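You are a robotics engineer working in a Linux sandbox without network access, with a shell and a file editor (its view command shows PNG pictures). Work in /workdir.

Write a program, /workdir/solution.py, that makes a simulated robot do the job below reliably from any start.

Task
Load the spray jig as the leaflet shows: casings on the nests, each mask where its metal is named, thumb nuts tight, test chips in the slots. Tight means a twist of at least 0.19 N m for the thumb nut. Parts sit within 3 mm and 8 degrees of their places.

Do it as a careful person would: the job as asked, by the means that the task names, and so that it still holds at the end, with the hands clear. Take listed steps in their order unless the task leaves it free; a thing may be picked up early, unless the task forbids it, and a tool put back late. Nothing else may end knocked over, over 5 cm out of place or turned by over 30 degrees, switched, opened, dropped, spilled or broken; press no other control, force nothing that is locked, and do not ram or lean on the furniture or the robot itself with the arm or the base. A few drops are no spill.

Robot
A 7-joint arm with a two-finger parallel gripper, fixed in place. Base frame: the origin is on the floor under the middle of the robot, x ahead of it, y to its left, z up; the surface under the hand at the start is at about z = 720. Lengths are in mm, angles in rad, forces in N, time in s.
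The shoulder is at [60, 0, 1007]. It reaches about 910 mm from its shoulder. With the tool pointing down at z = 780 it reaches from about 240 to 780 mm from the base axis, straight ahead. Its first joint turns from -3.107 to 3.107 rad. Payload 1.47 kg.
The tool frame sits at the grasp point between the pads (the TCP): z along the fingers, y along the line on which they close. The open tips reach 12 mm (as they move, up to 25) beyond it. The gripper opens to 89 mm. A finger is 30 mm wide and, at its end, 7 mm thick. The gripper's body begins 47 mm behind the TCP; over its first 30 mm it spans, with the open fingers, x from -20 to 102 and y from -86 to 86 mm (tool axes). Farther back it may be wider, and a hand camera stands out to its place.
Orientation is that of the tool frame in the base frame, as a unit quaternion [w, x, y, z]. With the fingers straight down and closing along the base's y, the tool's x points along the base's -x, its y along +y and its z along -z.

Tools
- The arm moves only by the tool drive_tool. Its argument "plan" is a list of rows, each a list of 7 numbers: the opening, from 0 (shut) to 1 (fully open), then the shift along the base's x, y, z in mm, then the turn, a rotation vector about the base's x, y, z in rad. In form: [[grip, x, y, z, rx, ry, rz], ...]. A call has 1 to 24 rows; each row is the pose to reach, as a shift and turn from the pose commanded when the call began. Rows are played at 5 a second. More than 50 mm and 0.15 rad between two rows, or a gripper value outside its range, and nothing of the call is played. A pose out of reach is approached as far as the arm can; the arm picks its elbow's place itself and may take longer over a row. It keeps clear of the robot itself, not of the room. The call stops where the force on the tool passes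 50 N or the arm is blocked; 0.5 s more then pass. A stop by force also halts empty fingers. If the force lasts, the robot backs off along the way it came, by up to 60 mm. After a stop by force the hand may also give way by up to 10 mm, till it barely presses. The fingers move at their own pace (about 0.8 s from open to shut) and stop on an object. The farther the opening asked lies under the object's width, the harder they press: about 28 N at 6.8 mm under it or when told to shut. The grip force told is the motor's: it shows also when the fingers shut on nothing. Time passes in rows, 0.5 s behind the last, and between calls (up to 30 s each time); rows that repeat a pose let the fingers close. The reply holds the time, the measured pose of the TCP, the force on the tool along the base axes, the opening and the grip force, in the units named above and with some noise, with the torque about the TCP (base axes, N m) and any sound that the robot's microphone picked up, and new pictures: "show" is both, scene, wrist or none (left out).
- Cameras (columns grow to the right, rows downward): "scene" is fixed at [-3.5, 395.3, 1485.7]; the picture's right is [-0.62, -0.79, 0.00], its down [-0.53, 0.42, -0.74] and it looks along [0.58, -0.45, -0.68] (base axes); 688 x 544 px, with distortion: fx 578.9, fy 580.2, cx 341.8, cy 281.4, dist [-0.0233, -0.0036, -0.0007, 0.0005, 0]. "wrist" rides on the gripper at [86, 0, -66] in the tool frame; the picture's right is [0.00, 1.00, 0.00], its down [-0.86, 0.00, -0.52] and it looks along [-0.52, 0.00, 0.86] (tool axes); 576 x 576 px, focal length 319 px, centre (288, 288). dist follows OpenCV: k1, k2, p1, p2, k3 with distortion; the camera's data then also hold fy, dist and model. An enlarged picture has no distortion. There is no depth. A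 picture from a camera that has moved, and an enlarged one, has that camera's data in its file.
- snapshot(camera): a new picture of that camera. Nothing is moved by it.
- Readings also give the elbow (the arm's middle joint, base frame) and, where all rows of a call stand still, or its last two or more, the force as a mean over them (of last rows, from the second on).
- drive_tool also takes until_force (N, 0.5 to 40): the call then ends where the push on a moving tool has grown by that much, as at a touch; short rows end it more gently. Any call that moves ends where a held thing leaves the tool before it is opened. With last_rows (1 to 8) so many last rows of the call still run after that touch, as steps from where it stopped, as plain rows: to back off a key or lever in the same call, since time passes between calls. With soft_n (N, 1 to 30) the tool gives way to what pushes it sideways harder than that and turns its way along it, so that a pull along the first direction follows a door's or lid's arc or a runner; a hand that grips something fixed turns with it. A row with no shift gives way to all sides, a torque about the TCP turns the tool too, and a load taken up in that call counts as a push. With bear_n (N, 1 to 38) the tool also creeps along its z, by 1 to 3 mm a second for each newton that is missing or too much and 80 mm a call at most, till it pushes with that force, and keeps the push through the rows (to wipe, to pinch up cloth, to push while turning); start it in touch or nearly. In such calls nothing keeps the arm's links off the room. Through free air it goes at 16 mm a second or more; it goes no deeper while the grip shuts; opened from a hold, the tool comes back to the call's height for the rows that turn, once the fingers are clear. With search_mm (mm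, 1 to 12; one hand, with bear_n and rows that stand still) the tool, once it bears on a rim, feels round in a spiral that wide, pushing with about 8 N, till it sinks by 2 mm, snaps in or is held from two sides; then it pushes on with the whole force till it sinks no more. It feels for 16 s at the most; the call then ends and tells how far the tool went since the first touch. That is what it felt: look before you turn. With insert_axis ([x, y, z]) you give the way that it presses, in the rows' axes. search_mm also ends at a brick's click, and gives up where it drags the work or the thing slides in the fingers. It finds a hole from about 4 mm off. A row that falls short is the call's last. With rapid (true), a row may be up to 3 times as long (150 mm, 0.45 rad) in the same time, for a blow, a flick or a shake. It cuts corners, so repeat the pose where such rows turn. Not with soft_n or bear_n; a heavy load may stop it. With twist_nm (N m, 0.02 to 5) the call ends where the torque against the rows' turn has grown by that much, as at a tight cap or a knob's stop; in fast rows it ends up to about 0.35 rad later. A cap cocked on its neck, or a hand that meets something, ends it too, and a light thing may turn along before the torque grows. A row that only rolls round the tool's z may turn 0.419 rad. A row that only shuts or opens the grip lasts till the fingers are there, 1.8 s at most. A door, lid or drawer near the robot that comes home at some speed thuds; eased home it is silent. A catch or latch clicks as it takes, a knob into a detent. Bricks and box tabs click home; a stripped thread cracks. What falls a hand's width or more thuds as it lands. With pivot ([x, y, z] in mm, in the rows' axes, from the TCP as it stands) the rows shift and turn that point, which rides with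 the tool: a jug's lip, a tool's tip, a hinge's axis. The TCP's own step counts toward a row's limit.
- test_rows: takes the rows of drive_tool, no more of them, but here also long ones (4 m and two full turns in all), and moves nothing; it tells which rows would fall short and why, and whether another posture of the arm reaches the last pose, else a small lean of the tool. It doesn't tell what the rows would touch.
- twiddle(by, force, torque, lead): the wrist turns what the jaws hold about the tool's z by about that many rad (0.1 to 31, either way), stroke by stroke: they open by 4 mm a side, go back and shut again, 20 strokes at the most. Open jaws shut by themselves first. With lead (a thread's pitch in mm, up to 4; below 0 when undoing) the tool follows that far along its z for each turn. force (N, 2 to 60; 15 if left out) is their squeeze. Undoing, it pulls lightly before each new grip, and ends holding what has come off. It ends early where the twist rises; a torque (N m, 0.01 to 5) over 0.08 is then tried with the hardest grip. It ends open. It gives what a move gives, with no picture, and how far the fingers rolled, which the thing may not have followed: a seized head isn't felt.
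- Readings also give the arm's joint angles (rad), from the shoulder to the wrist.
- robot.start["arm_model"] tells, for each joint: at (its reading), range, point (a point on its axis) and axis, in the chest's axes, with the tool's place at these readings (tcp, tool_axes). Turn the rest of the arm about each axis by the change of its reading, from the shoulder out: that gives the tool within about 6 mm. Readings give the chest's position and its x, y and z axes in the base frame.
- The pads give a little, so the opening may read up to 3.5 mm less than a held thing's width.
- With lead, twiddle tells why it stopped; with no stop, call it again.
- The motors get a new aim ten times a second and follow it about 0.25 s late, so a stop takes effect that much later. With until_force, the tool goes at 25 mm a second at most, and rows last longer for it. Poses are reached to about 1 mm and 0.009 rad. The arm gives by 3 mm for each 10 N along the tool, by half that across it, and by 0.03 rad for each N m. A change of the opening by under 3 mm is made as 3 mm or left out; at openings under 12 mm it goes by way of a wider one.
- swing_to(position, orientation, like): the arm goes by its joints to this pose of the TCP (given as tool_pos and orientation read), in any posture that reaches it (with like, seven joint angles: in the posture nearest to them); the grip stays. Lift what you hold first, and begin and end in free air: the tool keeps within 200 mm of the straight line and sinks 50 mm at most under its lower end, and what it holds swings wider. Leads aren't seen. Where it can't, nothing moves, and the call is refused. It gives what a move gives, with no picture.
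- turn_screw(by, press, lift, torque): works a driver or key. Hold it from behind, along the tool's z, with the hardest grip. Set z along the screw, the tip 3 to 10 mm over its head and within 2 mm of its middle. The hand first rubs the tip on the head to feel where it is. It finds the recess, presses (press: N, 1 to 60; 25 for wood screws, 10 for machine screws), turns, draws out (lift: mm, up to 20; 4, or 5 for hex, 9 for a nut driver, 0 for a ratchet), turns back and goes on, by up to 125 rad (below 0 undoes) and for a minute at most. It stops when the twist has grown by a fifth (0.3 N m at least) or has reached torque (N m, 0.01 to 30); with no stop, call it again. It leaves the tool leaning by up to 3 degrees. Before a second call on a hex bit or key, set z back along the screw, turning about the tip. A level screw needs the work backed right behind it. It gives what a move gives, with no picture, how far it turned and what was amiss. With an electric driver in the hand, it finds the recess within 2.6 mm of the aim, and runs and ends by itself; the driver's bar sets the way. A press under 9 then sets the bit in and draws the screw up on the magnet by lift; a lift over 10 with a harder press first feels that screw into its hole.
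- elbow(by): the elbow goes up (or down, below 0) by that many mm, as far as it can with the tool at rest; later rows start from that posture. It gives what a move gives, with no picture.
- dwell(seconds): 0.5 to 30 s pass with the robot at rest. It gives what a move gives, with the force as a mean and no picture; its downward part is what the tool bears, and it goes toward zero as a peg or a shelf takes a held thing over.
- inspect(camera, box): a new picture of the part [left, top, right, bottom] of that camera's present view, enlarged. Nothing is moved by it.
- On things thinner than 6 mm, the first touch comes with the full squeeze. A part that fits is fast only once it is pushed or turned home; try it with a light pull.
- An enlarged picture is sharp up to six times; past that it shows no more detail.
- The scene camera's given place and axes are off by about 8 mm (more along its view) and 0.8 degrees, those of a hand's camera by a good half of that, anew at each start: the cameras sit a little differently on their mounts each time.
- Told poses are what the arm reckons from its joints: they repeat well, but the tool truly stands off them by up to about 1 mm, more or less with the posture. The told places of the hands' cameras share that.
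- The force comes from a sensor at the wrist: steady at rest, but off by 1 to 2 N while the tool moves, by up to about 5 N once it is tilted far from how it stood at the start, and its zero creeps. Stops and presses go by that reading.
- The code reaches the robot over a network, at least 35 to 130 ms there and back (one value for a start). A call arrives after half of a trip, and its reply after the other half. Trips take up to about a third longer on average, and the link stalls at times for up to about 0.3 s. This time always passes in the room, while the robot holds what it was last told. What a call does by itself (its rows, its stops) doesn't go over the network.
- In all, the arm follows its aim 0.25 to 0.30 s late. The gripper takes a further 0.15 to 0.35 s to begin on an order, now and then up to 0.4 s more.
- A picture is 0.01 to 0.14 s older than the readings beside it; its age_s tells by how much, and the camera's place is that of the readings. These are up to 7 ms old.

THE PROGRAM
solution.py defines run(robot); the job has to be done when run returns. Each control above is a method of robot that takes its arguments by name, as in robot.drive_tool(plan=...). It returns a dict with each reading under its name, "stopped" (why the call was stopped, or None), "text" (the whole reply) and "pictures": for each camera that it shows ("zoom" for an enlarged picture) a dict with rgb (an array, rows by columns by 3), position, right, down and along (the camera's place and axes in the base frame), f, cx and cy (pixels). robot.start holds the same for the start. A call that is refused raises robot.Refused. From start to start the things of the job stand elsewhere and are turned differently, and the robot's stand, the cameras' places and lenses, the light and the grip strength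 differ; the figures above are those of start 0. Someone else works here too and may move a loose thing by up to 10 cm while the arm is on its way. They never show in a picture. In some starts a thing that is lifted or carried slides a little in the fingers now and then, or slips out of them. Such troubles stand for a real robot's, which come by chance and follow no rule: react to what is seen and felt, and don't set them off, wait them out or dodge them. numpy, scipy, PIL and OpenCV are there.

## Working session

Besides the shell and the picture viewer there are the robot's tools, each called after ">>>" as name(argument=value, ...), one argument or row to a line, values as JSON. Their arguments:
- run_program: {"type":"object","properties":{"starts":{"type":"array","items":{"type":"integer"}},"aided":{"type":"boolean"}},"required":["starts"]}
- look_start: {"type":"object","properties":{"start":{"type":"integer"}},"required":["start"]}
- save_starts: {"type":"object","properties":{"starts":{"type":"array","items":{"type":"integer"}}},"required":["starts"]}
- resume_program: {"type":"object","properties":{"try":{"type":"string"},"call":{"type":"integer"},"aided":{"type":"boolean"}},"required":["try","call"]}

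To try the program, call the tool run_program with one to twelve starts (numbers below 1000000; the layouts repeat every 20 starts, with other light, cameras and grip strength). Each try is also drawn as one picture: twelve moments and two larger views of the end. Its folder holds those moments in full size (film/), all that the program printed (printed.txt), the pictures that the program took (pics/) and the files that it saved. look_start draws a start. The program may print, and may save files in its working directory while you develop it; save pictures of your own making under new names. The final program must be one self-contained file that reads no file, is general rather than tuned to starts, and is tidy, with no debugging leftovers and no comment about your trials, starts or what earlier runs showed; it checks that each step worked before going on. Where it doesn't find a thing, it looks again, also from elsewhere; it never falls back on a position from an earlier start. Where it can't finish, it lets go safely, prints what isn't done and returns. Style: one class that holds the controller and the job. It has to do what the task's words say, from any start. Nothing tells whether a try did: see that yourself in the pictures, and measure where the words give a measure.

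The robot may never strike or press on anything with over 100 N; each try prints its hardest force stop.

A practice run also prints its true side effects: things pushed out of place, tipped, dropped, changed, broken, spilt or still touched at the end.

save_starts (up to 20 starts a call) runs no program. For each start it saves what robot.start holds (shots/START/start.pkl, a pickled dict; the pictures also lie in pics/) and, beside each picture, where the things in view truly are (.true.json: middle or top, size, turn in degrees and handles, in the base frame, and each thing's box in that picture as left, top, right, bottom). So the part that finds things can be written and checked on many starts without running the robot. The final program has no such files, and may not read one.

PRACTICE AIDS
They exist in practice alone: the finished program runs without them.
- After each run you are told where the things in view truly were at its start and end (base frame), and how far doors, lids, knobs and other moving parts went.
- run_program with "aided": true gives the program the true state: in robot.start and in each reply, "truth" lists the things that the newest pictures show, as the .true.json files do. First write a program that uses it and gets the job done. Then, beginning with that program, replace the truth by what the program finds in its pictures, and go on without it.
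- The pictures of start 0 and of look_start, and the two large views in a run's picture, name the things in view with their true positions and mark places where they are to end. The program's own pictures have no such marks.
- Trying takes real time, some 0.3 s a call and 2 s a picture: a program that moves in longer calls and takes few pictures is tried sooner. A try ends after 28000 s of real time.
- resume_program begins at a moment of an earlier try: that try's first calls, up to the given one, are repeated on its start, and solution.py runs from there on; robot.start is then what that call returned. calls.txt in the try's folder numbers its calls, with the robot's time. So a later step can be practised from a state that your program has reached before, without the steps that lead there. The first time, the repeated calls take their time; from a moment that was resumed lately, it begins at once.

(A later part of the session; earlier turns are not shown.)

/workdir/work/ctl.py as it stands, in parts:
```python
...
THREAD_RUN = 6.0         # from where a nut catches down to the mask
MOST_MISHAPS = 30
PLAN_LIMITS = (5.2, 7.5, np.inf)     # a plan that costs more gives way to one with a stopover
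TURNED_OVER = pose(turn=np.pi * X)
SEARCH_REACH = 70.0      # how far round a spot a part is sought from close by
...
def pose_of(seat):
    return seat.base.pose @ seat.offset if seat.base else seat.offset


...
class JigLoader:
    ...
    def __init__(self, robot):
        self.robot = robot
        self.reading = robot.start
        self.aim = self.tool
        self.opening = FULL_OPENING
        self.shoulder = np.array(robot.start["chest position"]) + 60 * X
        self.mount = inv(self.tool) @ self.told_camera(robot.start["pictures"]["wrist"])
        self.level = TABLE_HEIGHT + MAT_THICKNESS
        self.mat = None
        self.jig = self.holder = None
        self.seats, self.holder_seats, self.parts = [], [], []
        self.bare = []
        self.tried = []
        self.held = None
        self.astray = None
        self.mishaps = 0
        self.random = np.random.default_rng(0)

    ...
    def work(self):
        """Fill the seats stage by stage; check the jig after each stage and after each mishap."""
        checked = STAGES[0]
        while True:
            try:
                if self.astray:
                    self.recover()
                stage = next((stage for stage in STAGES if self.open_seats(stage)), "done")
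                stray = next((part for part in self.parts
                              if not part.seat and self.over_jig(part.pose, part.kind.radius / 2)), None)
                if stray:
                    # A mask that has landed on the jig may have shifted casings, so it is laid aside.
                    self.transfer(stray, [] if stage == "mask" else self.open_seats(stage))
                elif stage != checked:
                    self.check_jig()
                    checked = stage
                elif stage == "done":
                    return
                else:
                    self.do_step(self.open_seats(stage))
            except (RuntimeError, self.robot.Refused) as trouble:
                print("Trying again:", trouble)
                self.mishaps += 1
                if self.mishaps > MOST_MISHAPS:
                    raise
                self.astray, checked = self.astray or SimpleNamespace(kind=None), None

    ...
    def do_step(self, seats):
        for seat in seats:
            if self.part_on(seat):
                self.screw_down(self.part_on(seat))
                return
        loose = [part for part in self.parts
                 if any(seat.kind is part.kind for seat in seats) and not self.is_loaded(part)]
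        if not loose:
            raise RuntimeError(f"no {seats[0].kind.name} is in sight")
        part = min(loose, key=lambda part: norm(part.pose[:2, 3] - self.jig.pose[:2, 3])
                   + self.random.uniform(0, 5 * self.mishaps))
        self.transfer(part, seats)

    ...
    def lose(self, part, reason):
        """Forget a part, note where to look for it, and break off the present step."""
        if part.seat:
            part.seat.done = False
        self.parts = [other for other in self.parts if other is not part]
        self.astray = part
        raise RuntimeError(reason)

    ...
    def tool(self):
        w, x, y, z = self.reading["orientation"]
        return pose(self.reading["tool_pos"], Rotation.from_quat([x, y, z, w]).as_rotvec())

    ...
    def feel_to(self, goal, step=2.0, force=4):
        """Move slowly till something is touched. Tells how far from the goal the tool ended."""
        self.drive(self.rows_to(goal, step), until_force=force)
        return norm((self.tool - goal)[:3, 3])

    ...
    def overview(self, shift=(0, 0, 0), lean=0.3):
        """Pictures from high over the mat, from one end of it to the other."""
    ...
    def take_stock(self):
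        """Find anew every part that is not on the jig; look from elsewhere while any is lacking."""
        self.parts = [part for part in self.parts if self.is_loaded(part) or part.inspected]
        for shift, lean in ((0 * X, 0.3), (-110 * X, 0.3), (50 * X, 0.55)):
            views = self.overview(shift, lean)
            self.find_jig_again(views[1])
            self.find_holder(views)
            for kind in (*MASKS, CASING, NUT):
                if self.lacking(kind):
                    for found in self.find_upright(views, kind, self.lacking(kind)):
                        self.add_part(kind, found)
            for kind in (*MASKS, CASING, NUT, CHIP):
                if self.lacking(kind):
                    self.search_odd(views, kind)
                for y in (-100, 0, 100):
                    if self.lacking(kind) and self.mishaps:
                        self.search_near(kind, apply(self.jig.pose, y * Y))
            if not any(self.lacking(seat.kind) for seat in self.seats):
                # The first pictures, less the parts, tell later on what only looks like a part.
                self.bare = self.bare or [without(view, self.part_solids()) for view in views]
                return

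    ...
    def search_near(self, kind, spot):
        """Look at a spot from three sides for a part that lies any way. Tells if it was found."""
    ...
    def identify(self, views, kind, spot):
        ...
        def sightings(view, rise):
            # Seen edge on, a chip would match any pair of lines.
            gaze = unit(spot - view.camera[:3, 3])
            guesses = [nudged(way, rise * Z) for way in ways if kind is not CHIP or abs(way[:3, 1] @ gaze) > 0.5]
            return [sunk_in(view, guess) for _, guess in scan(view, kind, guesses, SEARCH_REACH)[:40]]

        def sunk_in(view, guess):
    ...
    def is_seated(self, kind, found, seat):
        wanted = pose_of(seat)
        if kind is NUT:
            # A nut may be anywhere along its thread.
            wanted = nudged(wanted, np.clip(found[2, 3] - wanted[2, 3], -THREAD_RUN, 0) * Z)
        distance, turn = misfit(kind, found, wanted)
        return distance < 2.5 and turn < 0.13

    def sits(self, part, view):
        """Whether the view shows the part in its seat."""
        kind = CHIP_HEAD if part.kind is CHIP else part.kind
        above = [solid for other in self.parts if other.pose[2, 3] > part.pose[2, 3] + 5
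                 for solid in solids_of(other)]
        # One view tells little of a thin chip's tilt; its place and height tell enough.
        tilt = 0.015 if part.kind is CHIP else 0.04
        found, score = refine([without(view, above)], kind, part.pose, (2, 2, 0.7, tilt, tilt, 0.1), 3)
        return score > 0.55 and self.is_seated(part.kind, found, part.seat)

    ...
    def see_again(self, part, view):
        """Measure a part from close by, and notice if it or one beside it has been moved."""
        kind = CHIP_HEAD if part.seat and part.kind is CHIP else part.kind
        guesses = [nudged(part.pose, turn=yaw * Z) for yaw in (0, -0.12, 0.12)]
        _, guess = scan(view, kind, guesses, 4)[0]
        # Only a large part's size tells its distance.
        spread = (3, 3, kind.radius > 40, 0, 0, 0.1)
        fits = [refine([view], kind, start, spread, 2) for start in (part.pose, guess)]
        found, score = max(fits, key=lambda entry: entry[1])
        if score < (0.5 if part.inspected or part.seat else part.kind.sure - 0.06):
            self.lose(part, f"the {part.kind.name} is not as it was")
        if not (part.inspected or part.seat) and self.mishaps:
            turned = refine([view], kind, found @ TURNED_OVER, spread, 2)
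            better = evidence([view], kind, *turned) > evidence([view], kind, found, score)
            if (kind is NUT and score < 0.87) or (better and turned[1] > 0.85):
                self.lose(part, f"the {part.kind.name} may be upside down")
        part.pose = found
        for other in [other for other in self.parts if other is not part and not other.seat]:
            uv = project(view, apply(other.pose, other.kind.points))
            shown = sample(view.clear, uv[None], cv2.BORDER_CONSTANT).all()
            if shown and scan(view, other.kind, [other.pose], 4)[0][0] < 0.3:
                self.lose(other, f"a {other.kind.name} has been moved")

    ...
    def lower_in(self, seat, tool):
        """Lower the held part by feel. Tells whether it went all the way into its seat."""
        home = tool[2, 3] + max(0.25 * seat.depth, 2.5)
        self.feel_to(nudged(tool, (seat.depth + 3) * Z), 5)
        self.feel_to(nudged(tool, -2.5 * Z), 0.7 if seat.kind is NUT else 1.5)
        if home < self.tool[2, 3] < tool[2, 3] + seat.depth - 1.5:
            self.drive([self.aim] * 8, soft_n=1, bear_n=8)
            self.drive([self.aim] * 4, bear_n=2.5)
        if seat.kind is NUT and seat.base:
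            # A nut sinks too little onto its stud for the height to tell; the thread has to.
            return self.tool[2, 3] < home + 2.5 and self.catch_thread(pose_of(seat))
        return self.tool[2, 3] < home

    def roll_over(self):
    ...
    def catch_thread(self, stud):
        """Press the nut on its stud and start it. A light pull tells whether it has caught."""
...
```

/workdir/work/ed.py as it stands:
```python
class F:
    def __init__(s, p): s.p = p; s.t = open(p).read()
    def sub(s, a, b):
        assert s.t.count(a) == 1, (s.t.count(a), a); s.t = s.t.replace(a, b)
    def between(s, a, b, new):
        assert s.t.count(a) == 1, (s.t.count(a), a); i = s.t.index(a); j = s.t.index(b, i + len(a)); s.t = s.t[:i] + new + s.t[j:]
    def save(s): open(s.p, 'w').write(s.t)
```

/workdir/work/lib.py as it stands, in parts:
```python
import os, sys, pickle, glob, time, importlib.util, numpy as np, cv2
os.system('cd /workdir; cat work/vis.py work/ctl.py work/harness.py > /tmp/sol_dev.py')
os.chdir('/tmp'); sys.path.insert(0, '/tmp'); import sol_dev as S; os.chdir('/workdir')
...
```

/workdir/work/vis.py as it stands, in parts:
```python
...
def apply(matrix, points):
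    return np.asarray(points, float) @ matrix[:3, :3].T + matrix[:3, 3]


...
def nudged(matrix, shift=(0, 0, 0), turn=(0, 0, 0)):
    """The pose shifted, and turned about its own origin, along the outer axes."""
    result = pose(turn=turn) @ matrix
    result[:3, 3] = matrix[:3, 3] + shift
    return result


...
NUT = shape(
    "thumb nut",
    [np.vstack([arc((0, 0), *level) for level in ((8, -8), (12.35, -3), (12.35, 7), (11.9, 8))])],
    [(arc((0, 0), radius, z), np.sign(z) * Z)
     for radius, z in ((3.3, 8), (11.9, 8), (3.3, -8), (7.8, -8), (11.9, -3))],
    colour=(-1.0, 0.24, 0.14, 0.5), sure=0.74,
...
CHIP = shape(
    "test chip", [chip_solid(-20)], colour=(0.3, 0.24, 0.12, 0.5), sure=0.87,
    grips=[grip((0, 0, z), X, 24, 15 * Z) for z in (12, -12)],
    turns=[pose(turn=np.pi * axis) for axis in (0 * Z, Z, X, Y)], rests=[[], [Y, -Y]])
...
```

```bash
cd /workdir; cp work/ctl.py work/ctl_049pre.py; cat > /tmp/e1.py <<'E'
import sys; sys.path.insert(0,'work')
from ed import F
f=F('work/ctl.py')
f.sub('''MOST_MISHAPS = 30
''','''MOST_MISHAPS = 30
MOST_VAIN_SEARCHES = 4
''')
f.sub('''        self.mishaps = 0
        self.random''','''        self.mishaps = self.vain_searches = 0
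        self.random''')
f.sub('''                if self.mishaps > MOST_MISHAPS:
''','''                if self.mishaps > MOST_MISHAPS or self.vain_searches > MOST_VAIN_SEARCHES:
''')
f.sub('''        if not loose:
            raise''','''        if not loose:
            self.vain_searches += 1
            raise''')
f.sub('''        for shift, lean in ((0 * X, 0.3), (-110 * X, 0.3), (50 * X, 0.55)):
            views = self.overview(shift, lean)
''','''        aside = self.random.uniform(-30, 30, 3) * (1, 1, 0) if self.vain_searches else 0 * X
        for shift, lean in ((0 * X, 0.3), (-110 * X, 0.3), (50 * X, 0.55)):
            views = self.overview(shift + aside, lean)
''')
f.sub('''self.search_near(kind, apply(self.jig.pose, y * Y))''','''self.search_near(kind, apply(self.jig.pose, y * Y) + aside)''')
f.sub('''            guesses = [nudged(way, rise * Z) for way in ways if kind is not CHIP or abs(way[:3, 1] @ gaze) > 0.5]
''','''            guesses = [nudged(way, rise * Z) for way in ways
                       if kind is not CHIP or abs(way[:3, 1] @ gaze) > 0.5]
''')
f.sub('''        if score < (0.5 if part.inspected or part.seat else part.kind.sure - 0.06):
            self.lose(part, f"the {part.kind.name} is not as it was")
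''','''        if part.inspected and 0.3 < score < 0.5:
            # Three views of a part that lies askew count for more than one poor one.
            found = part.pose
        elif score < (0.5 if part.inspected or part.seat else part.kind.sure - 0.06):
            self.lose(part, f"the {part.kind.name} is not as it was")
''')
f.sub('''        tilt = 0.015 if part.kind is CHIP else 0.04
''','''        tilt, needed = (0.015, 0.66) if part.kind is CHIP else (0.04, 0.55)
''')
f.sub('''        return score > 0.55 and self.is_seated(part.kind, found, part.seat)''','''        return score > needed and self.is_seated(part.kind, found, part.seat)''')
f.sub('''        self.feel_to(nudged(tool, -2.5 * Z), 0.7 if seat.kind is NUT else 1.5)
''','''        # A chip that has missed its slot may sink deeper than the slot would let it.
        beyond = 5 if seat.kind is CHIP and seat.base else 2.5
        self.feel_to(nudged(tool, -beyond * Z), 0.7 if seat.kind is NUT else 1.5)
''')
f.sub('''        if seat.kind is NUT and seat.base:
            # A nut sinks too little onto its stud for the height to tell; the thread has to.
            return self.tool[2, 3] < home + 2.5 and self.catch_thread(pose_of(seat))
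        return self.tool[2, 3] < home
''','''        if not tool[2, 3] - 4 < self.tool[2, 3] < home:
            return False
        return seat.kind is not NUT or not seat.base or self.catch_thread(pose_of(seat))
''')
f.save()
E
python3 /tmp/e1.py; diff work/ctl_046.py work/ctl.py; awk 'length>110' work/ctl.py work/vis.py; cat work/vis.py work/ctl.py > solution.py; python3 -c "import solution"; python3 -m pyflakes solution.py 2>&1 | head
```

```text
17a18
> MOST_VAIN_SEARCHES = 4
120c121
<         self.mishaps = 0
---
>         self.mishaps = self.vain_searches = 0
158c159
<                 if self.mishaps > MOST_MISHAPS:
---
>                 if self.mishaps > MOST_MISHAPS or self.vain_searches > MOST_VAIN_SEARCHES:
172a174
>             self.vain_searches += 1
594a597
>         aside = self.random.uniform(-30, 30, 3) * (1, 1, 0) if self.vain_searches else 0 * X
596c599
<             views = self.overview(shift, lean)
---
>             views = self.overview(shift + aside, lean)
608c611
<                         self.search_near(kind, apply(self.jig.pose, y * Y))
---
>                         self.search_near(kind, apply(self.jig.pose, y * Y) + aside)
712c715,723
<         guesses, ground, support = all_ways(kind, spot), views[0].ground, self.height_map(2)
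---
>         ground, support = views[0].ground, self.height_map(2)
>         ways = all_ways(kind, spot)
> 
>         def sightings(view, rise):
>             # Seen edge on, a chip would match any pair of lines.
>             gaze = unit(spot - view.camera[:3, 3])
>             guesses = [nudged(way, rise * Z) for way in ways
>                        if kind is not CHIP or abs(way[:3, 1] @ gaze) > 0.5]
>             return [sunk_in(view, guess) for _, guess in scan(view, kind, guesses, SEARCH_REACH)[:40]]
731,732c742,744
<         trials = [sunk_in(view, guess) for view in views
<                   for _, guess in scan(view, kind, guesses, SEARCH_REACH)[:40]]
---
>         # Over the jig, a part may lie as high as on top of a mask.
>         rises = (0, 25) if self.over_jig(pose(spot), SEARCH_REACH) else (0,)
>         trials = [trial for view, rise in product(views, rises) for trial in sightings(view, rise)]
758c770
<         tilt = 0.015 if part.kind is CHIP else 0.04
---
>         tilt, needed = (0.015, 0.66) if part.kind is CHIP else (0.04, 0.55)
760c772
<         return score > 0.55 and self.is_seated(part.kind, found, part.seat)
---
>         return score > needed and self.is_seated(part.kind, found, part.seat)
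980c992,995
<         if score < (0.5 if part.inspected or part.seat else part.kind.sure - 0.06):
---
>         if part.inspected and 0.3 < score < 0.5:
>             # Three views of a part that lies askew count for more than one poor one.
>             found = part.pose
>         elif score < (0.5 if part.inspected or part.seat else part.kind.sure - 0.06):
1041c1056,1058
<         self.feel_to(nudged(tool, -2.5 * Z), 0.7 if seat.kind is NUT else 1.5)
---
>         # A chip that has missed its slot may sink deeper than the slot would let it.
>         beyond = 5 if seat.kind is CHIP and seat.base else 2.5
>         self.feel_to(nudged(tool, -beyond * Z), 0.7 if seat.kind is NUT else 1.5)
1045c1062
<         if self.tool[2, 3] > home:
---
>         if not tool[2, 3] - 4 < self.tool[2, 3] < home:
python3.13: No module named pyflakes
```

>>> run_program(
  starts=[73,74,75,76,77,78,79,80,81,82,83,84],
)

```text
start 73: the program ran to its end; ended at 1120 s after 430 calls; force stops 0; side effects: none; picture: runs/049_start73/film.png
truly, at the start (base frame, mm): white casing middle [725.0, 290.0, 735.0], turned -82.0 degrees; white casing middle [725.0, 220.0, 735.0], turned -100.0 degrees; white casing middle [655.0, 290.0, 735.0], turned -87.0 degrees; white casing middle [655.0, 220.0, 735.0], turned 82.0 degrees; white casing middle [585.0, 290.0, 735.0], turned 95.0 degrees; white casing middle [585.0, 220.0, 735.0], turned 86.0 degrees; brass spray mask middle [665.0, -402.0, 739.0], turned -88.0 degrees; steel spray mask middle [665.0, -487.0, 739.0], turned -92.0 degrees; copper spray mask middle [665.0, -317.0, 739.0], turned -89.0 degrees; test chip middle [510.0, 280.0, 751.0], turned -90.0 degrees; test chip middle [510.0, 230.0, 751.0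], turned -90.0 degrees; thumb nut middle [540.0, -315.0, 736.0], turned -90.0 degrees; thumb nut middle [540.0, -377.0, 736.0], turned -90.0 degrees; thumb nut middle [540.0, -439.0, 736.0], turned -90.0 degrees
truly, at the end (base frame, mm): white casing middle [658.0, -106.0, 750.0], turned -90.0 degrees; white casing middle [658.0, -191.0, 750.0], turned -91.0 degrees; white casing middle [658.0, -20.0, 750.0], turned -89.0 degrees; white casing middle [602.0, -20.0, 750.0], turned 90.0 degrees; white casing middle [602.0, -105.0, 750.0], turned 90.0 degrees; white casing middle [603.0, -190.0, 750.0], turned 90.0 degrees; brass spray mask middle [631.0, -21.0, 749.0], turned -90.0 degrees; steel spray mask middle [630.0, -105.0, 749.0], turned -91.0 degrees; copper spray mask middle [631.0, -190.0, 749.0], turned -90.0 degrees; test chip middle [631.0, 32.0, 760.0], turned 0.0 degrees; test chip middle [630.0, -242.0, 760.0], turned -180.0 degrees; thumb nut middle [630.0, -190.0, 768.0], turned -149.0 degrees; thumb nut middle [630.0, -105.0, 768.0], turned -143.0 degrees; thumb nut middle [630.0, -20.0, 768.0], turned -139.0 degrees; spray jig middle [625.0, -105.0, 747.0], turned -90.0 degrees; spray jig board middle [625.0, -95.0, 733.0], turned -90.0 degrees
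The jig is loaded.

start 74: the program ran to its end; ended at 1132 s after 449 calls; force stops 0; side effects: none; picture: runs/049_start74/film.png
truly, at the start (base frame, mm): white casing middle [725.0, 290.0, 735.0], turned -82.0 degrees; white casing middle [725.0, 220.0, 735.0], turned -100.0 degrees; white casing middle [655.0, 290.0, 735.0], turned -87.0 degrees; white casing middle [655.0, 220.0, 735.0], turned 82.0 degrees; white casing middle [585.0, 290.0, 735.0], turned 95.0 degrees; white casing middle [585.0, 220.0, 735.0], turned 86.0 degrees; brass spray mask middle [665.0, -402.0, 739.0], turned -88.0 degrees; steel spray mask middle [665.0, -487.0, 739.0], turned -92.0 degrees; copper spray mask middle [665.0, -317.0, 739.0], turned -89.0 degrees; test chip middle [510.0, 280.0, 751.0], turned -90.0 degrees; test chip middle [510.0, 230.0, 751.0], turned -90.0 degrees; thumb nut middle [540.0, -315.0, 736.0], turned -90.0 degrees; thumb nut middle [540.0, -377.0, 736.0], turned -90.0 degrees; thumb nut middle [540.0, -439.0, 736.0], turned -90.0 degrees; spray jig middle [625.0, -105.0, 747.0], turned -90.0 degrees; spray jig board middle [625.0, -95.0, 733.0], turned -90.0 degrees
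truly, at the end (base frame, mm): white casing middle [658.0, -106.0, 750.0], turned -90.0 degrees; white casing middle [658.0, -21.0, 750.0], turned -91.0 degrees; white casing middle [657.0, -190.0, 750.0], turned -90.0 degrees; white casing middle [602.0, -20.0, 750.0], turned 90.0 degrees; white casing middle [602.0, -105.0, 750.0], turned 90.0 degrees; white casing middle [602.0, -190.0, 750.0], turned 90.0 degrees; brass spray mask middle [630.0, -21.0, 749.0], turned -91.0 degrees; steel spray mask middle [630.0, -105.0, 749.0], turned -90.0 degrees; copper spray mask middle [630.0, -191.0, 749.0], turned -90.0 degrees; test chip middle [630.0, 32.0, 760.0], turned 0.0 degrees; test chip middle [630.0, -243.0, 760.0], turned 180.0 degrees; thumb nut middle [630.0, -191.0, 768.0], turned -153.0 degrees; thumb nut middle [630.0, -106.0, 768.0], turned -136.0 degrees; thumb nut middle [630.0, -21.0, 768.0], turned -134.0 degrees; spray jig middle [625.0, -105.0, 747.0], turned -90.0 degrees; spray jig board middle [625.0, -95.0, 733.0], turned -90.0 degrees
Trying again: the brass mask slipped out of the fingers
The jig is loaded.

start 75: the program ran to its end; ended at 1103 s after 432 calls; force stops 0; side effects: none; picture: runs/049_start75/film.png
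truly, at the start (base frame, mm): white casing middle [725.0, 290.0, 735.0], turned -82.0 degrees; white casing middle [725.0, 220.0, 735.0], turned -100.0 degrees; white casing middle [655.0, 290.0, 735.0], turned -87.0 degrees; white casing middle [655.0, 220.0, 735.0], turned 82.0 degrees; white casing middle [585.0, 290.0, 735.0], turned 95.0 degrees; white casing middle [585.0, 220.0, 735.0], turned 86.0 degrees; brass spray mask middle [665.0, -402.0, 739.0], turned -88.0 degrees; steel spray mask middle [665.0, -487.0, 739.0], turned -92.0 degrees; copper spray mask middle [665.0, -317.0, 739.0], turned -89.0 degrees; test chip middle [510.0, 280.0, 751.0], turned -90.0 degrees; test chip middle [510.0, 230.0, 751.0], turned -90.0 degrees; thumb nut middle [540.0, -315.0, 736.0], turned -90.0 degrees; thumb nut middle [540.0, -377.0, 736.0], turned -90.0 degrees; thumb nut middle [540.0, -439.0, 736.0], turned -90.0 degrees; spray jig middle [625.0, -105.0, 747.0], turned -90.0 degrees; spray jig board middle [625.0, -95.0, 733.0], turned -90.0 degrees
truly, at the end (base frame, mm): white casing middle [657.0, -105.0, 750.0], turned -90.0 degrees; white casing middle [657.0, -20.0, 750.0], turned -90.0 degrees; white casing middle [657.0, -190.0, 750.0], turned -90.0 degrees; white casing middle [601.0, -20.0, 750.0], turned 90.0 degrees; white casing middle [601.0, -105.0, 750.0], turned 90.0 degrees; white casing middle [602.0, -190.0, 750.0], turned 90.0 degrees; brass spray mask middle [628.0, -20.0, 749.0], turned -90.0 degrees; steel spray mask middle [629.0, -105.0, 749.0], turned -91.0 degrees; copper spray mask middle [629.0, -190.0, 749.0], turned -90.0 degrees; test chip middle [629.0, 32.0, 760.0], turned 0.0 degrees; test chip middle [629.0,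 -242.0, 760.0], turned -180.0 degrees; thumb nut middle [629.0, -190.0, 768.0], turned -163.0 degrees; thumb nut middle [629.0, -105.0, 768.0], turned -144.0 degrees; thumb nut middle [629.0, -20.0, 768.0], turned -142.0 degrees; spray jig middle [624.0, -105.0, 747.0], turned -90.0 degrees; spray jig board middle [625.0, -95.0, 733.0], turned -90.0 degrees
Trying again: the casing is not as it was
The jig is loaded.

start 76: the program ran to its end; ended at 1253 s after 527 calls; force stops 0; side effects: none; picture: runs/049_start76/film.png
truly, at the start (base frame, mm): white casing middle [725.0, 290.0, 735.0], turned -82.0 degrees; white casing middle [725.0, 220.0, 735.0], turned -100.0 degrees; white casing middle [655.0, 290.0, 735.0], turned -87.0 degrees; white casing middle [655.0, 220.0, 735.0], turned 82.0 degrees; white casing middle [585.0, 290.0, 735.0], turned 95.0 degrees; white casing middle [585.0, 220.0, 735.0], turned 86.0 degrees; brass spray mask middle [665.0, -402.0, 739.0], turned -88.0 degrees; steel spray mask middle [665.0, -487.0, 739.0], turned -92.0 degrees; copper spray mask middle [665.0, -317.0, 739.0], turned -89.0 degrees; test chip middle [510.0, 280.0, 751.0], turned -90.0 degrees; test chip middle [510.0, 230.0, 751.0], turned -90.0 degrees; thumb nut middle [540.0, -315.0, 736.0], turned -90.0 degrees; thumb nut middle [540.0, -377.0, 736.0], turned -90.0 degrees; thumb nut middle [540.0, -439.0, 736.0], turned -90.0 degrees
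truly, at the end (base frame, mm): white casing middle [657.0, -105.0, 750.0], turned -90.0 degrees; white casing middle [657.0, -20.0, 750.0], turned -89.0 degrees; white casing middle [657.0, -190.0, 750.0], turned -90.0 degrees; white casing middle [602.0, -20.0, 750.0], turned 90.0 degrees; white casing middle [602.0, -105.0, 750.0], turned 90.0 degrees; white casing middle [602.0, -190.0, 750.0], turned 89.0 degrees; brass spray mask middle [630.0, -20.0, 749.0], turned -91.0 degrees; steel spray mask middle [629.0, -105.0, 749.0], turned -90.0 degrees; copper spray mask middle [630.0, -190.0, 749.0], turned -91.0 degrees; test chip middle [629.0, 32.0, 760.0], turned 0.0 degrees; test chip middle [630.0, -242.0, 760.0], turned -180.0 degrees; thumb nut middle [629.0, -190.0, 768.0], turned -154.0 degrees; thumb nut middle [629.0, -105.0, 768.0], turned -129.0 degrees; thumb nut middle [630.0, -20.0, 768.0], turned -139.0 degrees; spray jig middle [624.0, -105.0, 747.0], turned -90.0 degrees; spray jig board middle [625.0, -95.0, 733.0], turned -90.0 degrees
Trying again: the casing has shifted in the fingers
The jig is loaded.

start 77: the program ran to its end; ended at 1229 s after 471 calls; force stops 0; side effects: none; picture: runs/049_start77/film.png
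truly, at the start (base frame, mm): white casing middle [725.0, 290.0, 735.0], turned -82.0 degrees; white casing middle [725.0, 220.0, 735.0], turned -100.0 degrees; white casing middle [655.0, 290.0, 735.0], turned -87.0 degrees; white casing middle [655.0, 220.0, 735.0], turned 82.0 degrees; white casing middle [585.0, 290.0, 735.0], turned 95.0 degrees; white casing middle [585.0, 220.0, 735.0], turned 86.0 degrees; brass spray mask middle [665.0, -402.0, 739.0], turned -88.0 degrees; steel spray mask middle [665.0, -487.0, 739.0], turned -92.0 degrees; copper spray mask middle [665.0, -317.0, 739.0], turned -89.0 degrees; test chip middle [510.0, 280.0, 751.0], turned -90.0 degrees; test chip middle [510.0, 230.0, 751.0], turned -90.0 degrees; thumb nut middle [540.0, -315.0, 736.0], turned -90.0 degrees; thumb nut middle [540.0, -377.0, 736.0], turned -90.0 degrees; thumb nut middle [540.0, -439.0, 736.0], turned -90.0 degrees; spray jig middle [625.0, -105.0, 747.0], turned -90.0 degrees; spray jig board middle [625.0, -95.0, 733.0], turned -90.0 degrees
truly, at the end (base frame, mm): white casing middle [658.0, -105.0, 750.0], turned -90.0 degrees; white casing middle [658.0, -21.0, 750.0], turned -89.0 degrees; white casing middle [658.0, -190.0, 750.0], turned -89.0 degrees; white casing middle [602.0, -20.0, 750.0], turned 90.0 degrees; white casing middle [602.0, -105.0, 750.0], turned 89.0 degrees; white casing middle [602.0, -190.0, 750.0], turned 90.0 degrees; brass spray mask middle [630.0, -20.0, 749.0], turned -91.0 degrees; steel spray mask middle [630.0, -105.0, 749.0], turned -91.0 degrees; copper spray mask middle [630.0, -191.0, 749.0], turned -90.0 degrees; test chip middle [630.0, 32.0, 760.0], turned 0.0 degrees; test chip middle [630.0,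 -242.0, 760.0], turned 180.0 degrees; thumb nut middle [630.0, -190.0, 768.0], turned -153.0 degrees; thumb nut middle [630.0, -105.0, 768.0], turned -167.0 degrees; thumb nut middle [630.0, -20.0, 768.0], turned -143.0 degrees; spray jig middle [625.0, -105.0, 747.0], turned -90.0 degrees; spray jig board middle [625.0, -95.0, 733.0], turned -90.0 degrees
Trying again: the casing slipped out of the fingers
Trying again: the casing slipped out of the fingers
The jig is loaded.

start 78: the program ran to its end; ended at 1089 s after 420 calls; force stops 0; side effects: none; picture: runs/049_start78/film.png
truly, at the start (base frame, mm): white casing middle [725.0, 290.0, 735.0], turned -82.0 degrees; white casing middle [725.0, 220.0, 735.0], turned -100.0 degrees; white casing middle [655.0, 290.0, 735.0], turned -87.0 degrees; white casing middle [655.0, 220.0, 735.0], turned 82.0 degrees; white casing middle [585.0, 290.0, 735.0], turned 95.0 degrees; white casing middle [585.0, 220.0, 735.0], turned 86.0 degrees; brass spray mask middle [665.0, -402.0, 739.0], turned -88.0 degrees; steel spray mask middle [665.0, -487.0, 739.0], turned -92.0 degrees; copper spray mask middle [665.0, -317.0, 739.0], turned -89.0 degrees; test chip middle [510.0, 280.0, 751.0], turned -90.0 degrees; test chip middle [510.0, 230.0, 751.0], turned -90.0 degrees; thumb nut middle [540.0, -315.0, 736.0], turned -90.0 degrees; thumb nut middle [540.0, -377.0, 736.0], turned -90.0 degrees; thumb nut middle [540.0, -439.0, 736.0], turned -90.0 degrees; spray jig middle [625.0, -105.0, 747.0], turned -90.0 degrees; spray jig board middle [625.0, -95.0, 733.0], turned -90.0 degrees
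truly, at the end (base frame, mm): white casing middle [658.0, -105.0, 750.0], turned -90.0 degrees; white casing middle [657.0, -20.0, 750.0], turned -90.0 degrees; white casing middle [657.0, -190.0, 750.0], turned -90.0 degrees; white casing middle [602.0, -20.0, 750.0], turned 90.0 degrees; white casing middle [602.0, -105.0, 750.0], turned 90.0 degrees; white casing middle [602.0, -190.0, 750.0], turned 90.0 degrees; brass spray mask middle [630.0, -20.0, 749.0], turned -91.0 degrees; steel spray mask middle [630.0, -105.0, 749.0], turned -91.0 degrees; copper spray mask middle [630.0, -190.0, 749.0], turned -90.0 degrees; test chip middle [630.0, 31.0, 760.0], turned 0.0 degrees; test chip middle [630.0, -243.0, 760.0], turned -180.0 degrees; thumb nut middle [630.0, -190.0, 768.0], turned -158.0 degrees; thumb nut middle [630.0, -105.0, 768.0], turned -141.0 degrees; thumb nut middle [630.0, -20.0, 768.0], turned -139.0 degrees; spray jig middle [625.0, -105.0, 747.0], turned -90.0 degrees; spray jig board middle [625.0, -95.0, 733.0], turned -90.0 degrees
The jig is loaded.

start 79: the program ran to its end; ended at 1154 s after 455 calls; force stops 0; side effects: none; picture: runs/049_start79/film.png
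truly, at the start (base frame, mm): white casing middle [725.0, 290.0, 735.0], turned -82.0 degrees; white casing middle [725.0, 220.0, 735.0], turned -100.0 degrees; white casing middle [655.0, 290.0, 735.0], turned -87.0 degrees; white casing middle [655.0, 220.0, 735.0], turned 82.0 degrees; white casing middle [585.0, 290.0, 735.0], turned 95.0 degrees; white casing middle [585.0, 220.0, 735.0], turned 86.0 degrees; brass spray mask middle [665.0, -402.0, 739.0], turned -88.0 degrees; steel spray mask middle [665.0, -487.0, 739.0], turned -92.0 degrees; copper spray mask middle [665.0, -317.0, 739.0], turned -89.0 degrees; test chip middle [510.0, 280.0, 751.0], turned -90.0 degrees; test chip middle [510.0, 230.0, 751.0], turned -90.0 degrees; thumb nut middle [540.0, -315.0, 736.0], turned -90.0 degrees; thumb nut middle [540.0, -377.0, 736.0], turned -90.0 degrees; thumb nut middle [540.0, -439.0, 736.0], turned -90.0 degrees
truly, at the end (base frame, mm): white casing middle [658.0, -105.0, 750.0], turned -90.0 degrees; white casing middle [658.0, -20.0, 750.0], turned -89.0 degrees; white casing middle [658.0, -190.0, 750.0], turned -90.0 degrees; white casing middle [602.0, -20.0, 750.0], turned 90.0 degrees; white casing middle [602.0, -105.0, 750.0], turned 89.0 degrees; white casing middle [602.0, -190.0, 750.0], turned 90.0 degrees; brass spray mask middle [630.0, -20.0, 749.0], turned -91.0 degrees; steel spray mask middle [630.0, -105.0, 749.0], turned -90.0 degrees; copper spray mask middle [630.0, -190.0, 749.0], turned -91.0 degrees; test chip middle [630.0, 31.0, 760.0], turned 0.0 degrees; test chip middle [630.0, -243.0, 760.0], turned 180.0 degrees; thumb nut middle [630.0, -190.0, 768.0], turned -155.0 degrees; thumb nut middle [630.0, -105.0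, 768.0], turned -140.0 degrees; thumb nut middle [630.0, -20.0, 768.0], turned -136.0 degrees; spray jig middle [625.0, -105.0, 747.0], turned -90.0 degrees; spray jig board middle [625.0, -95.0, 733.0], turned -90.0 degrees
Trying again: the casing is not as it was
The jig is loaded.

start 80: the program ran to its end; ended at 1086 s after 422 calls; force stops 0; side effects: none; picture: runs/049_start80/film.png
truly, at the start (base frame, mm): white casing middle [725.0, 290.0, 735.0], turned -82.0 degrees; white casing middle [725.0, 220.0, 735.0], turned -100.0 degrees; white casing middle [655.0, 290.0, 735.0], turned -87.0 degrees; white casing middle [655.0, 220.0, 735.0], turned 82.0 degrees; white casing middle [585.0, 290.0, 735.0], turned 95.0 degrees; white casing middle [585.0, 220.0, 735.0], turned 86.0 degrees; brass spray mask middle [665.0, -402.0, 739.0], turned -88.0 degrees; steel spray mask middle [665.0, -487.0, 739.0], turned -92.0 degrees; copper spray mask middle [665.0, -317.0, 739.0], turned -89.0 degrees; test chip middle [510.0, 280.0, 751.0], turned -90.0 degrees; test chip middle [510.0, 230.0, 751.0], turned -90.0 degrees; thumb nut middle [540.0, -315.0, 736.0], turned -90.0 degrees; thumb nut middle [540.0, -377.0, 736.0], turned -90.0 degrees; thumb nut middle [540.0, -439.0, 736.0], turned -90.0 degrees; spray jig board middle [625.0, -95.0, 733.0], turned -90.0 degrees; spray jig middle [625.0, -105.0, 747.0], turned -90.0 degrees
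truly, at the end (base frame, mm): white casing middle [658.0, -106.0, 750.0], turned -91.0 degrees; white casing middle [658.0, -21.0, 750.0], turned -90.0 degrees; white casing middle [658.0, -190.0, 750.0], turned -90.0 degrees; white casing middle [602.0, -21.0, 750.0], turned 90.0 degrees; white casing middle [602.0, -105.0, 750.0], turned 90.0 degrees; white casing middle [602.0, -190.0, 750.0], turned 90.0 degrees; brass spray mask middle [630.0, -20.0, 749.0], turned -91.0 degrees; steel spray mask middle [630.0, -105.0, 749.0], turned -90.0 degrees; copper spray mask middle [630.0, -190.0, 749.0], turned -91.0 degrees; test chip middle [630.0, 32.0, 760.0], turned 0.0 degrees; test chip middle [630.0, -243.0, 760.0], turned 180.0 degrees; thumb nut middle [630.0, -190.0, 768.0], turned -156.0 degrees; thumb nut middle [630.0, -105.0, 768.0], turned -140.0 degrees; thumb nut middle [630.0, -20.0, 768.0], turned -139.0 degrees; spray jig middle [625.0, -105.0, 747.0], turned -90.0 degrees; spray jig board middle [625.0, -95.0, 733.0], turned -90.0 degrees
The jig is loaded.

start 81: the program ran to its end; ended at 1448 s after 618 calls; force stops 0; side effects: none; picture: runs/049_start81/film.png
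truly, at the start (base frame, mm): white casing middle [725.0, 290.0, 735.0], turned -82.0 degrees; white casing middle [725.0, 220.0, 735.0], turned -100.0 degrees; white casing middle [655.0, 290.0, 735.0], turned -87.0 degrees; white casing middle [655.0, 220.0, 735.0], turned 82.0 degrees; white casing middle [585.0, 290.0, 735.0], turned 95.0 degrees; white casing middle [585.0, 220.0, 735.0], turned 86.0 degrees; brass spray mask middle [665.0, -402.0, 739.0], turned -88.0 degrees; steel spray mask middle [665.0, -487.0, 739.0], turned -92.0 degrees; copper spray mask middle [665.0, -317.0, 739.0], turned -89.0 degrees; test chip middle [510.0, 280.0, 751.0], turned -90.0 degrees; test chip middle [510.0, 230.0, 751.0], turned -90.0 degrees; thumb nut middle [540.0, -315.0, 736.0], turned -90.0 degrees; thumb nut middle [540.0, -377.0, 736.0], turned -90.0 degrees; thumb nut middle [540.0, -439.0, 736.0], turned -90.0 degrees; spray jig middle [625.0, -105.0, 747.0], turned -90.0 degrees; spray jig board middle [625.0, -95.0, 733.0], turned -90.0 degrees
truly, at the end (base frame, mm): white casing middle [658.0, -106.0, 750.0], turned -91.0 degrees; white casing middle [657.0, -191.0, 750.0], turned -91.0 degrees; white casing middle [657.0, -20.0, 750.0], turned -90.0 degrees; white casing middle [602.0, -20.0, 750.0], turned 90.0 degrees; white casing middle [602.0, -105.0, 750.0], turned 90.0 degrees; white casing middle [602.0, -190.0, 750.0], turned 90.0 degrees; brass spray mask middle [630.0, -20.0, 749.0], turned -91.0 degrees; steel spray mask middle [630.0, -105.0, 749.0], turned -90.0 degrees; copper spray mask middle [630.0, -190.0, 749.0], turned -91.0 degrees; test chip middle [630.0, -243.0, 760.0], turned 180.0 degrees; test chip middle [630.0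, 32.0, 760.0], turned 180.0 degrees; thumb nut middle [630.0, -190.0, 768.0], turned -171.0 degrees; thumb nut middle [630.0, -105.0, 768.0], turned -140.0 degrees; thumb nut middle [630.0, -20.0, 768.0], turned -138.0 degrees; spray jig middle [625.0, -105.0, 747.0], turned -90.0 degrees; spray jig board middle [625.0, -95.0, 733.0], turned -90.0 degrees
Trying again: the casing slipped out of the fingers
Trying again: the copper mask slipped out of the fingers
Trying again: the copper mask was set down to be gripped anew
Trying again: the test chip slipped out of the fingers
Trying again: the test chip was set down to be gripped anew
Trying again: the fingers met something beside the test chip
Trying again: the fingers met something beside the test chip
Trying again: a test chip is off its place
The jig is loaded.

start 82: the program ran to its end; ended at 1123 s after 441 calls; force stops 0; side effects: none; picture: runs/049_start82/film.png
truly, at the start (base frame, mm): white casing middle [725.0, 290.0, 735.0], turned -82.0 degrees; white casing middle [725.0, 220.0, 735.0], turned -100.0 degrees; white casing middle [655.0, 290.0, 735.0], turned -87.0 degrees; white casing middle [655.0, 220.0, 735.0], turned 82.0 degrees; white casing middle [585.0, 290.0, 735.0], turned 95.0 degrees; white casing middle [585.0, 220.0, 735.0], turned 86.0 degrees; brass spray mask middle [665.0, -402.0, 739.0], turned -88.0 degrees; steel spray mask middle [665.0, -487.0, 739.0], turned -92.0 degrees; copper spray mask middle [665.0, -317.0, 739.0], turned -89.0 degrees; test chip middle [510.0, 280.0, 751.0], turned -90.0 degrees; test chip middle [510.0, 230.0, 751.0], turned -90.0 degrees; thumb nut middle [540.0, -315.0, 736.0], turned -90.0 degrees; thumb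 nut middle [540.0, -377.0, 736.0], turned -90.0 degrees; thumb nut middle [540.0, -439.0, 736.0], turned -90.0 degrees; spray jig middle [625.0, -105.0, 747.0], turned -90.0 degrees; spray jig board middle [625.0, -95.0, 733.0], turned -90.0 degrees
truly, at the end (base frame, mm): white casing middle [658.0, -105.0, 750.0], turned -90.0 degrees; white casing middle [658.0, -20.0, 750.0], turned -90.0 degrees; white casing middle [658.0, -190.0, 750.0], turned -89.0 degrees; white casing middle [602.0, -20.0, 750.0], turned 90.0 degrees; white casing middle [602.0, -105.0, 750.0], turned 89.0 degrees; white casing middle [602.0, -190.0, 750.0], turned 90.0 degrees; brass spray mask middle [630.0, -20.0, 749.0], turned -90.0 degrees; steel spray mask middle [630.0, -105.0, 749.0], turned -91.0 degrees; copper spray mask middle [630.0, -190.0, 749.0], turned -90.0 degrees; test chip middle [630.0, 32.0, 760.0], turned 0.0 degrees; test chip middle [630.0, -242.0, 760.0], turned 180.0 degrees; thumb nut middle [630.0, -190.0, 768.0], turned 170.0 degrees; thumb nut middle [630.0, -105.0, 768.0], turned -157.0 degrees; thumb nut middle [630.0, -20.0, 768.0], turned -150.0 degrees; spray jig middle [625.0, -105.0, 747.0], turned -90.0 degrees; spray jig board middle [625.0, -95.0, 733.0], turned -90.0 degrees
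Trying again: the thumb nut is not as it was
The jig is loaded.

start 83: the program ran to its end; ended at 1164 s after 449 calls; force stops 0; side effects: none; picture: runs/049_start83/film.png
truly, at the start (base frame, mm): white casing middle [725.0, 290.0, 735.0], turned -82.0 degrees; white casing middle [725.0, 220.0, 735.0], turned -100.0 degrees; white casing middle [655.0, 290.0, 735.0], turned -87.0 degrees; white casing middle [655.0, 220.0, 735.0], turned 82.0 degrees; white casing middle [585.0, 290.0, 735.0], turned 95.0 degrees; white casing middle [585.0, 220.0, 735.0], turned 86.0 degrees; brass spray mask middle [665.0, -402.0, 739.0], turned -88.0 degrees; steel spray mask middle [665.0, -487.0, 739.0], turned -92.0 degrees; copper spray mask middle [665.0, -317.0, 739.0], turned -89.0 degrees; test chip middle [510.0, 280.0, 751.0], turned -90.0 degrees; test chip middle [510.0, 230.0, 751.0], turned -90.0 degrees; thumb nut middle [540.0, -315.0, 736.0], turned -90.0 degrees; thumb nut middle [540.0, -377.0, 736.0], turned -90.0 degrees; thumb nut middle [540.0, -439.0, 736.0], turned -90.0 degrees; spray jig middle [625.0, -105.0, 747.0], turned -90.0 degrees; spray jig board middle [625.0, -95.0, 733.0], turned -90.0 degrees
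truly, at the end (base frame, mm): white casing middle [656.0, -105.0, 750.0], turned -90.0 degrees; white casing middle [656.0, -19.0, 750.0], turned -89.0 degrees; white casing middle [656.0, -190.0, 750.0], turned -90.0 degrees; white casing middle [601.0, -19.0, 750.0], turned 90.0 degrees; white casing middle [601.0, -105.0, 750.0], turned 90.0 degrees; white casing middle [601.0, -190.0, 750.0], turned 90.0 degrees; brass spray mask middle [629.0, -20.0, 749.0], turned -91.0 degrees; steel spray mask middle [629.0, -105.0, 749.0], turned -91.0 degrees; copper spray mask middle [629.0, -190.0, 749.0], turned -90.0 degrees; test chip middle [629.0, 32.0, 760.0], turned 0.0 degrees; test chip middle [629.0, -242.0, 760.0], turned 180.0 degrees; thumb nut middle [629.0, -190.0, 768.0], turned -146.0 degrees; thumb nut middle [629.0, -105.0, 768.0], turned -138.0 degrees; thumb nut middle [629.0, -20.0, 768.0], turned -139.0 degrees; spray jig middle [624.0, -105.0, 747.0], turned -90.0 degrees; spray jig board middle [625.0, -95.0, 733.0], turned -90.0 degrees
Trying again: the casing is not as it was
The jig is loaded.

start 84: the program ran to its end; ended at 1200 s after 478 calls; force stops 0; side effects: none; picture: runs/049_start84/film.png
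truly, at the start (base frame, mm): white casing middle [725.0, 290.0, 735.0], turned -82.0 degrees; white casing middle [725.0, 220.0, 735.0], turned -100.0 degrees; white casing middle [655.0, 290.0, 735.0], turned -87.0 degrees; white casing middle [655.0, 220.0, 735.0], turned 82.0 degrees; white casing middle [585.0, 290.0, 735.0], turned 95.0 degrees; white casing middle [585.0, 220.0, 735.0], turned 86.0 degrees; brass spray mask middle [665.0, -402.0, 739.0], turned -88.0 degrees; steel spray mask middle [665.0, -487.0, 739.0], turned -92.0 degrees; copper spray mask middle [665.0, -317.0, 739.0], turned -89.0 degrees; test chip middle [510.0, 280.0, 751.0], turned -90.0 degrees; test chip middle [510.0, 230.0, 751.0], turned -90.0 degrees; thumb nut middle [540.0, -315.0, 736.0], turned -90.0 degrees; thumb nut middle [540.0, -377.0, 736.0], turned -90.0 degrees; thumb nut middle [540.0, -439.0, 736.0], turned -90.0 degrees; spray jig board middle [625.0, -95.0, 733.0], turned -90.0 degrees; spray jig middle [625.0, -105.0, 747.0], turned -90.0 degrees
truly, at the end (base frame, mm): white casing middle [657.0, -105.0, 750.0], turned -90.0 degrees; white casing middle [658.0, -20.0, 750.0], turned -89.0 degrees; white casing middle [658.0, -190.0, 750.0], turned -89.0 degrees; white casing middle [603.0, -20.0, 750.0], turned 90.0 degrees; white casing middle [602.0, -105.0, 750.0], turned 90.0 degrees; white casing middle [602.0, -190.0, 750.0], turned 90.0 degrees; brass spray mask middle [630.0, -20.0, 749.0], turned -91.0 degrees; steel spray mask middle [630.0, -106.0, 749.0], turned -90.0 degrees; copper spray mask middle [630.0, -190.0, 749.0], turned -91.0 degrees; test chip middle [630.0, 32.0, 760.0], turned 0.0 degrees; test chip middle [629.0,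 -242.0, 760.0], turned -180.0 degrees; thumb nut middle [630.0, -190.0, 768.0], turned -155.0 degrees; thumb nut middle [630.0, -105.0, 768.0], turned -136.0 degrees; thumb nut middle [630.0, -20.0, 768.0], turned -140.0 degrees; spray jig middle [625.0, -105.0, 747.0], turned -90.0 degrees; spray jig board middle [625.0, -95.0, 733.0], turned -90.0 degrees
Trying again: the casing slipped out of the fingers
The jig is loaded.
```

View /workdir/runs/049_start81/film.png

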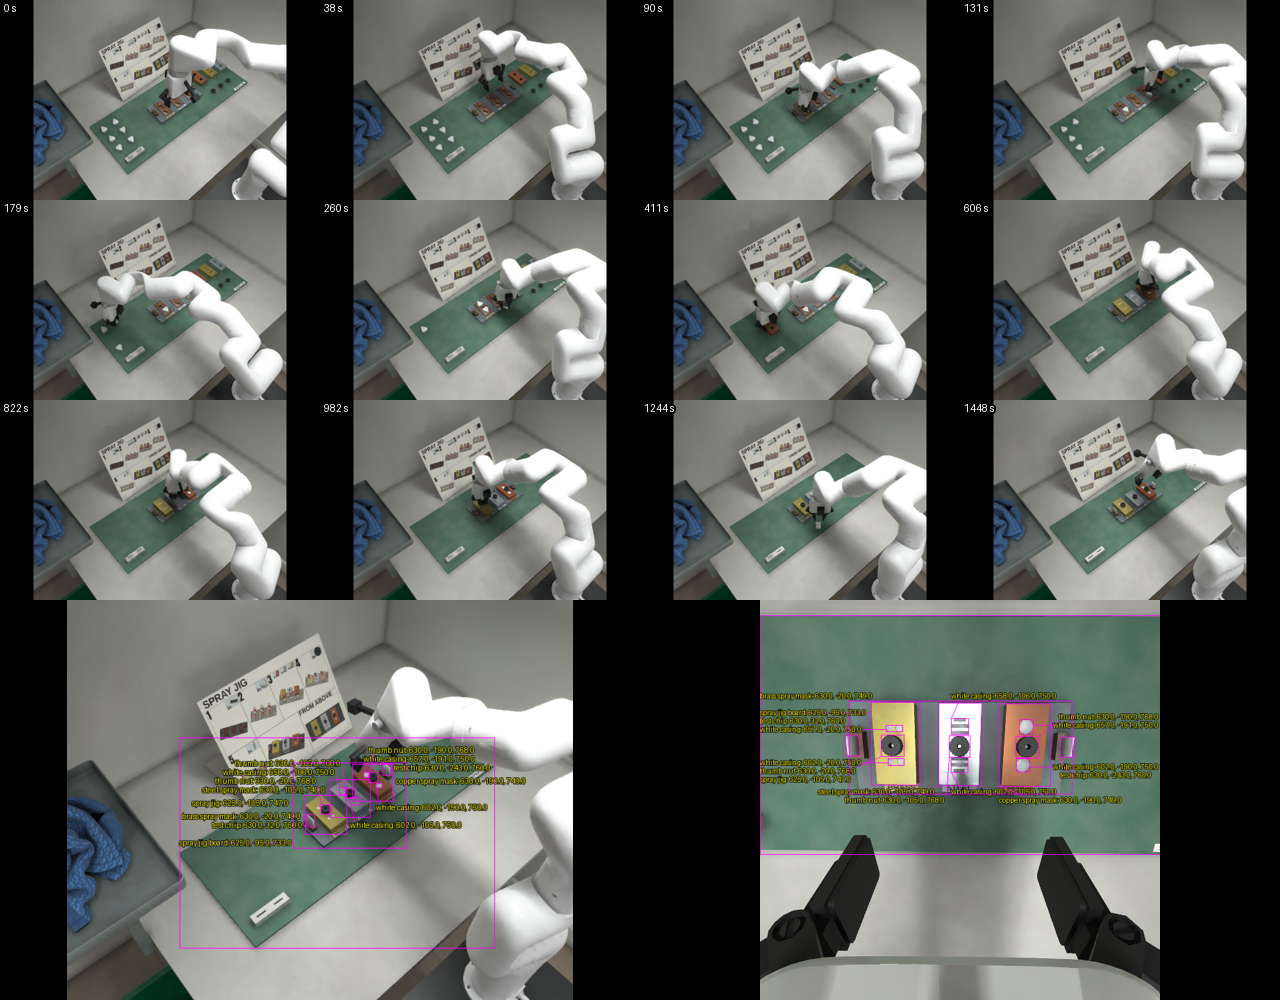

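```bash
cd /workdir; cp solution.py work/solution_049.py; cp work/ctl.py work/ctl_049.py; cmp solution.py runs/049_start81/solution.py && echo same; for d in runs/049_start*; do echo -n "$d: "; grep -c twiddle $d/calls.txt; done | paste - - - -; ls runs/049_start81/pics | grep png | tail -32 | tr '\n' ' '
```

```text
same
runs/049_start73: 12	runs/049_start74: 11	runs/049_start75: 9	runs/049_start76: 10
runs/049_start77: 11	runs/049_start78: 9	runs/049_start79: 12	runs/049_start80: 10
runs/049_start81: 11	runs/049_start82: 9	runs/049_start83: 12	runs/049_start84: 12
538_wrist.png 540_wrist.png 542_wrist.png 546_wrist.png 559_zoom.png 569_wrist.png 571_wrist.png 573_wrist.png 575_wrist.png 578_wrist.png 588_wrist.png 591_wrist.png 593_wrist.png 595_wrist.png 598_wrist.png 608_wrist.png 610_wrist.png 612_wrist.png 614_wrist.png 617_wrist.png 627_zoom.png 628_wrist.png 635_wrist.png 640_wrist.png 654_zoom.png 655_wrist.png 661_wrist.png 663_wrist.png 668_wrist.png 670_wrist.png 672_wrist.png 674_wrist.png 
```

```bash
cd /workdir; cat work/h_verify.py; cat work/exp10.py; tail -2 runs/049_start76/calls.txt; python3 - <<'E'
from PIL import Image
ims=[Image.open(f'runs/049_start81/pics/{n}_wrist.png').resize((432,432)) for n in (578,598,663)]
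o=Image.new('RGB',(1296,432))
for i,m in enumerate(ims): o.paste(m,(432*i,0))
o.save('work/v81.png')
E
```

```text
def HOOK(j):
    f = j.tighten
    def g(t):
        r = f(t)
        if r:
            idle = np.mean([j.drive([j.aim]) and j.reading['ft_torque'][2] for _ in range(3)]); j.jaws(0); v = []
            for _ in range(3): j.drive([nudged(j.aim, turn=-0.025 * Z)]); v.append(j.reading['ft_torque'][2] - idle)
            _log('  verify', np.array(v), j.reading['opening']); j.jaws(36)
        return r
    j.tighten = g
def run(robot):
    b = B(robot); b.quiet = True; b.grip = 36/89
    def st(tag):
        r = b.snap('a'); t = near(r, 'nut', b.p); j = [x for x in things(r) if x['name'] == 'spray jig']
        print(tag, 'yaw %.1f' % (b.R*down(0).inv()).as_euler('zyx',degrees=True)[0], 'F', b.last['contact_force'], 'T', b.last['ft_torque'][2], 'op', b.last['opening'], b.last['gripper_force'], (b.last.get('stopped') or '')[:18], 'nut', t['centre'][2], t['yaw'], 'jig', j and (j[0]['centre'][:2], j[0]['yaw']))
    b.go(R=Rot.from_euler('z', 1.4) * b.cR, hold=1); st('start')
    for tq in (0.12, 0.16, 0.2, 0.24, 0.24, 0.28, 0.28, 0.32, 0.36):
        b.go(grip=0.0, hold=2); st('shut')
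        b.last = robot.drive_tool(plan=[[0, 0, 0, 0, 0, 0, -0.03 * (i + 1)] for i in range(20)], twist_nm=tq); b.sync(); st(tq)
        b.go(grip=36/89, hold=2)
    st('end')
526 1251.4 s drive_tool
527 1252.8 s drive_tool
```

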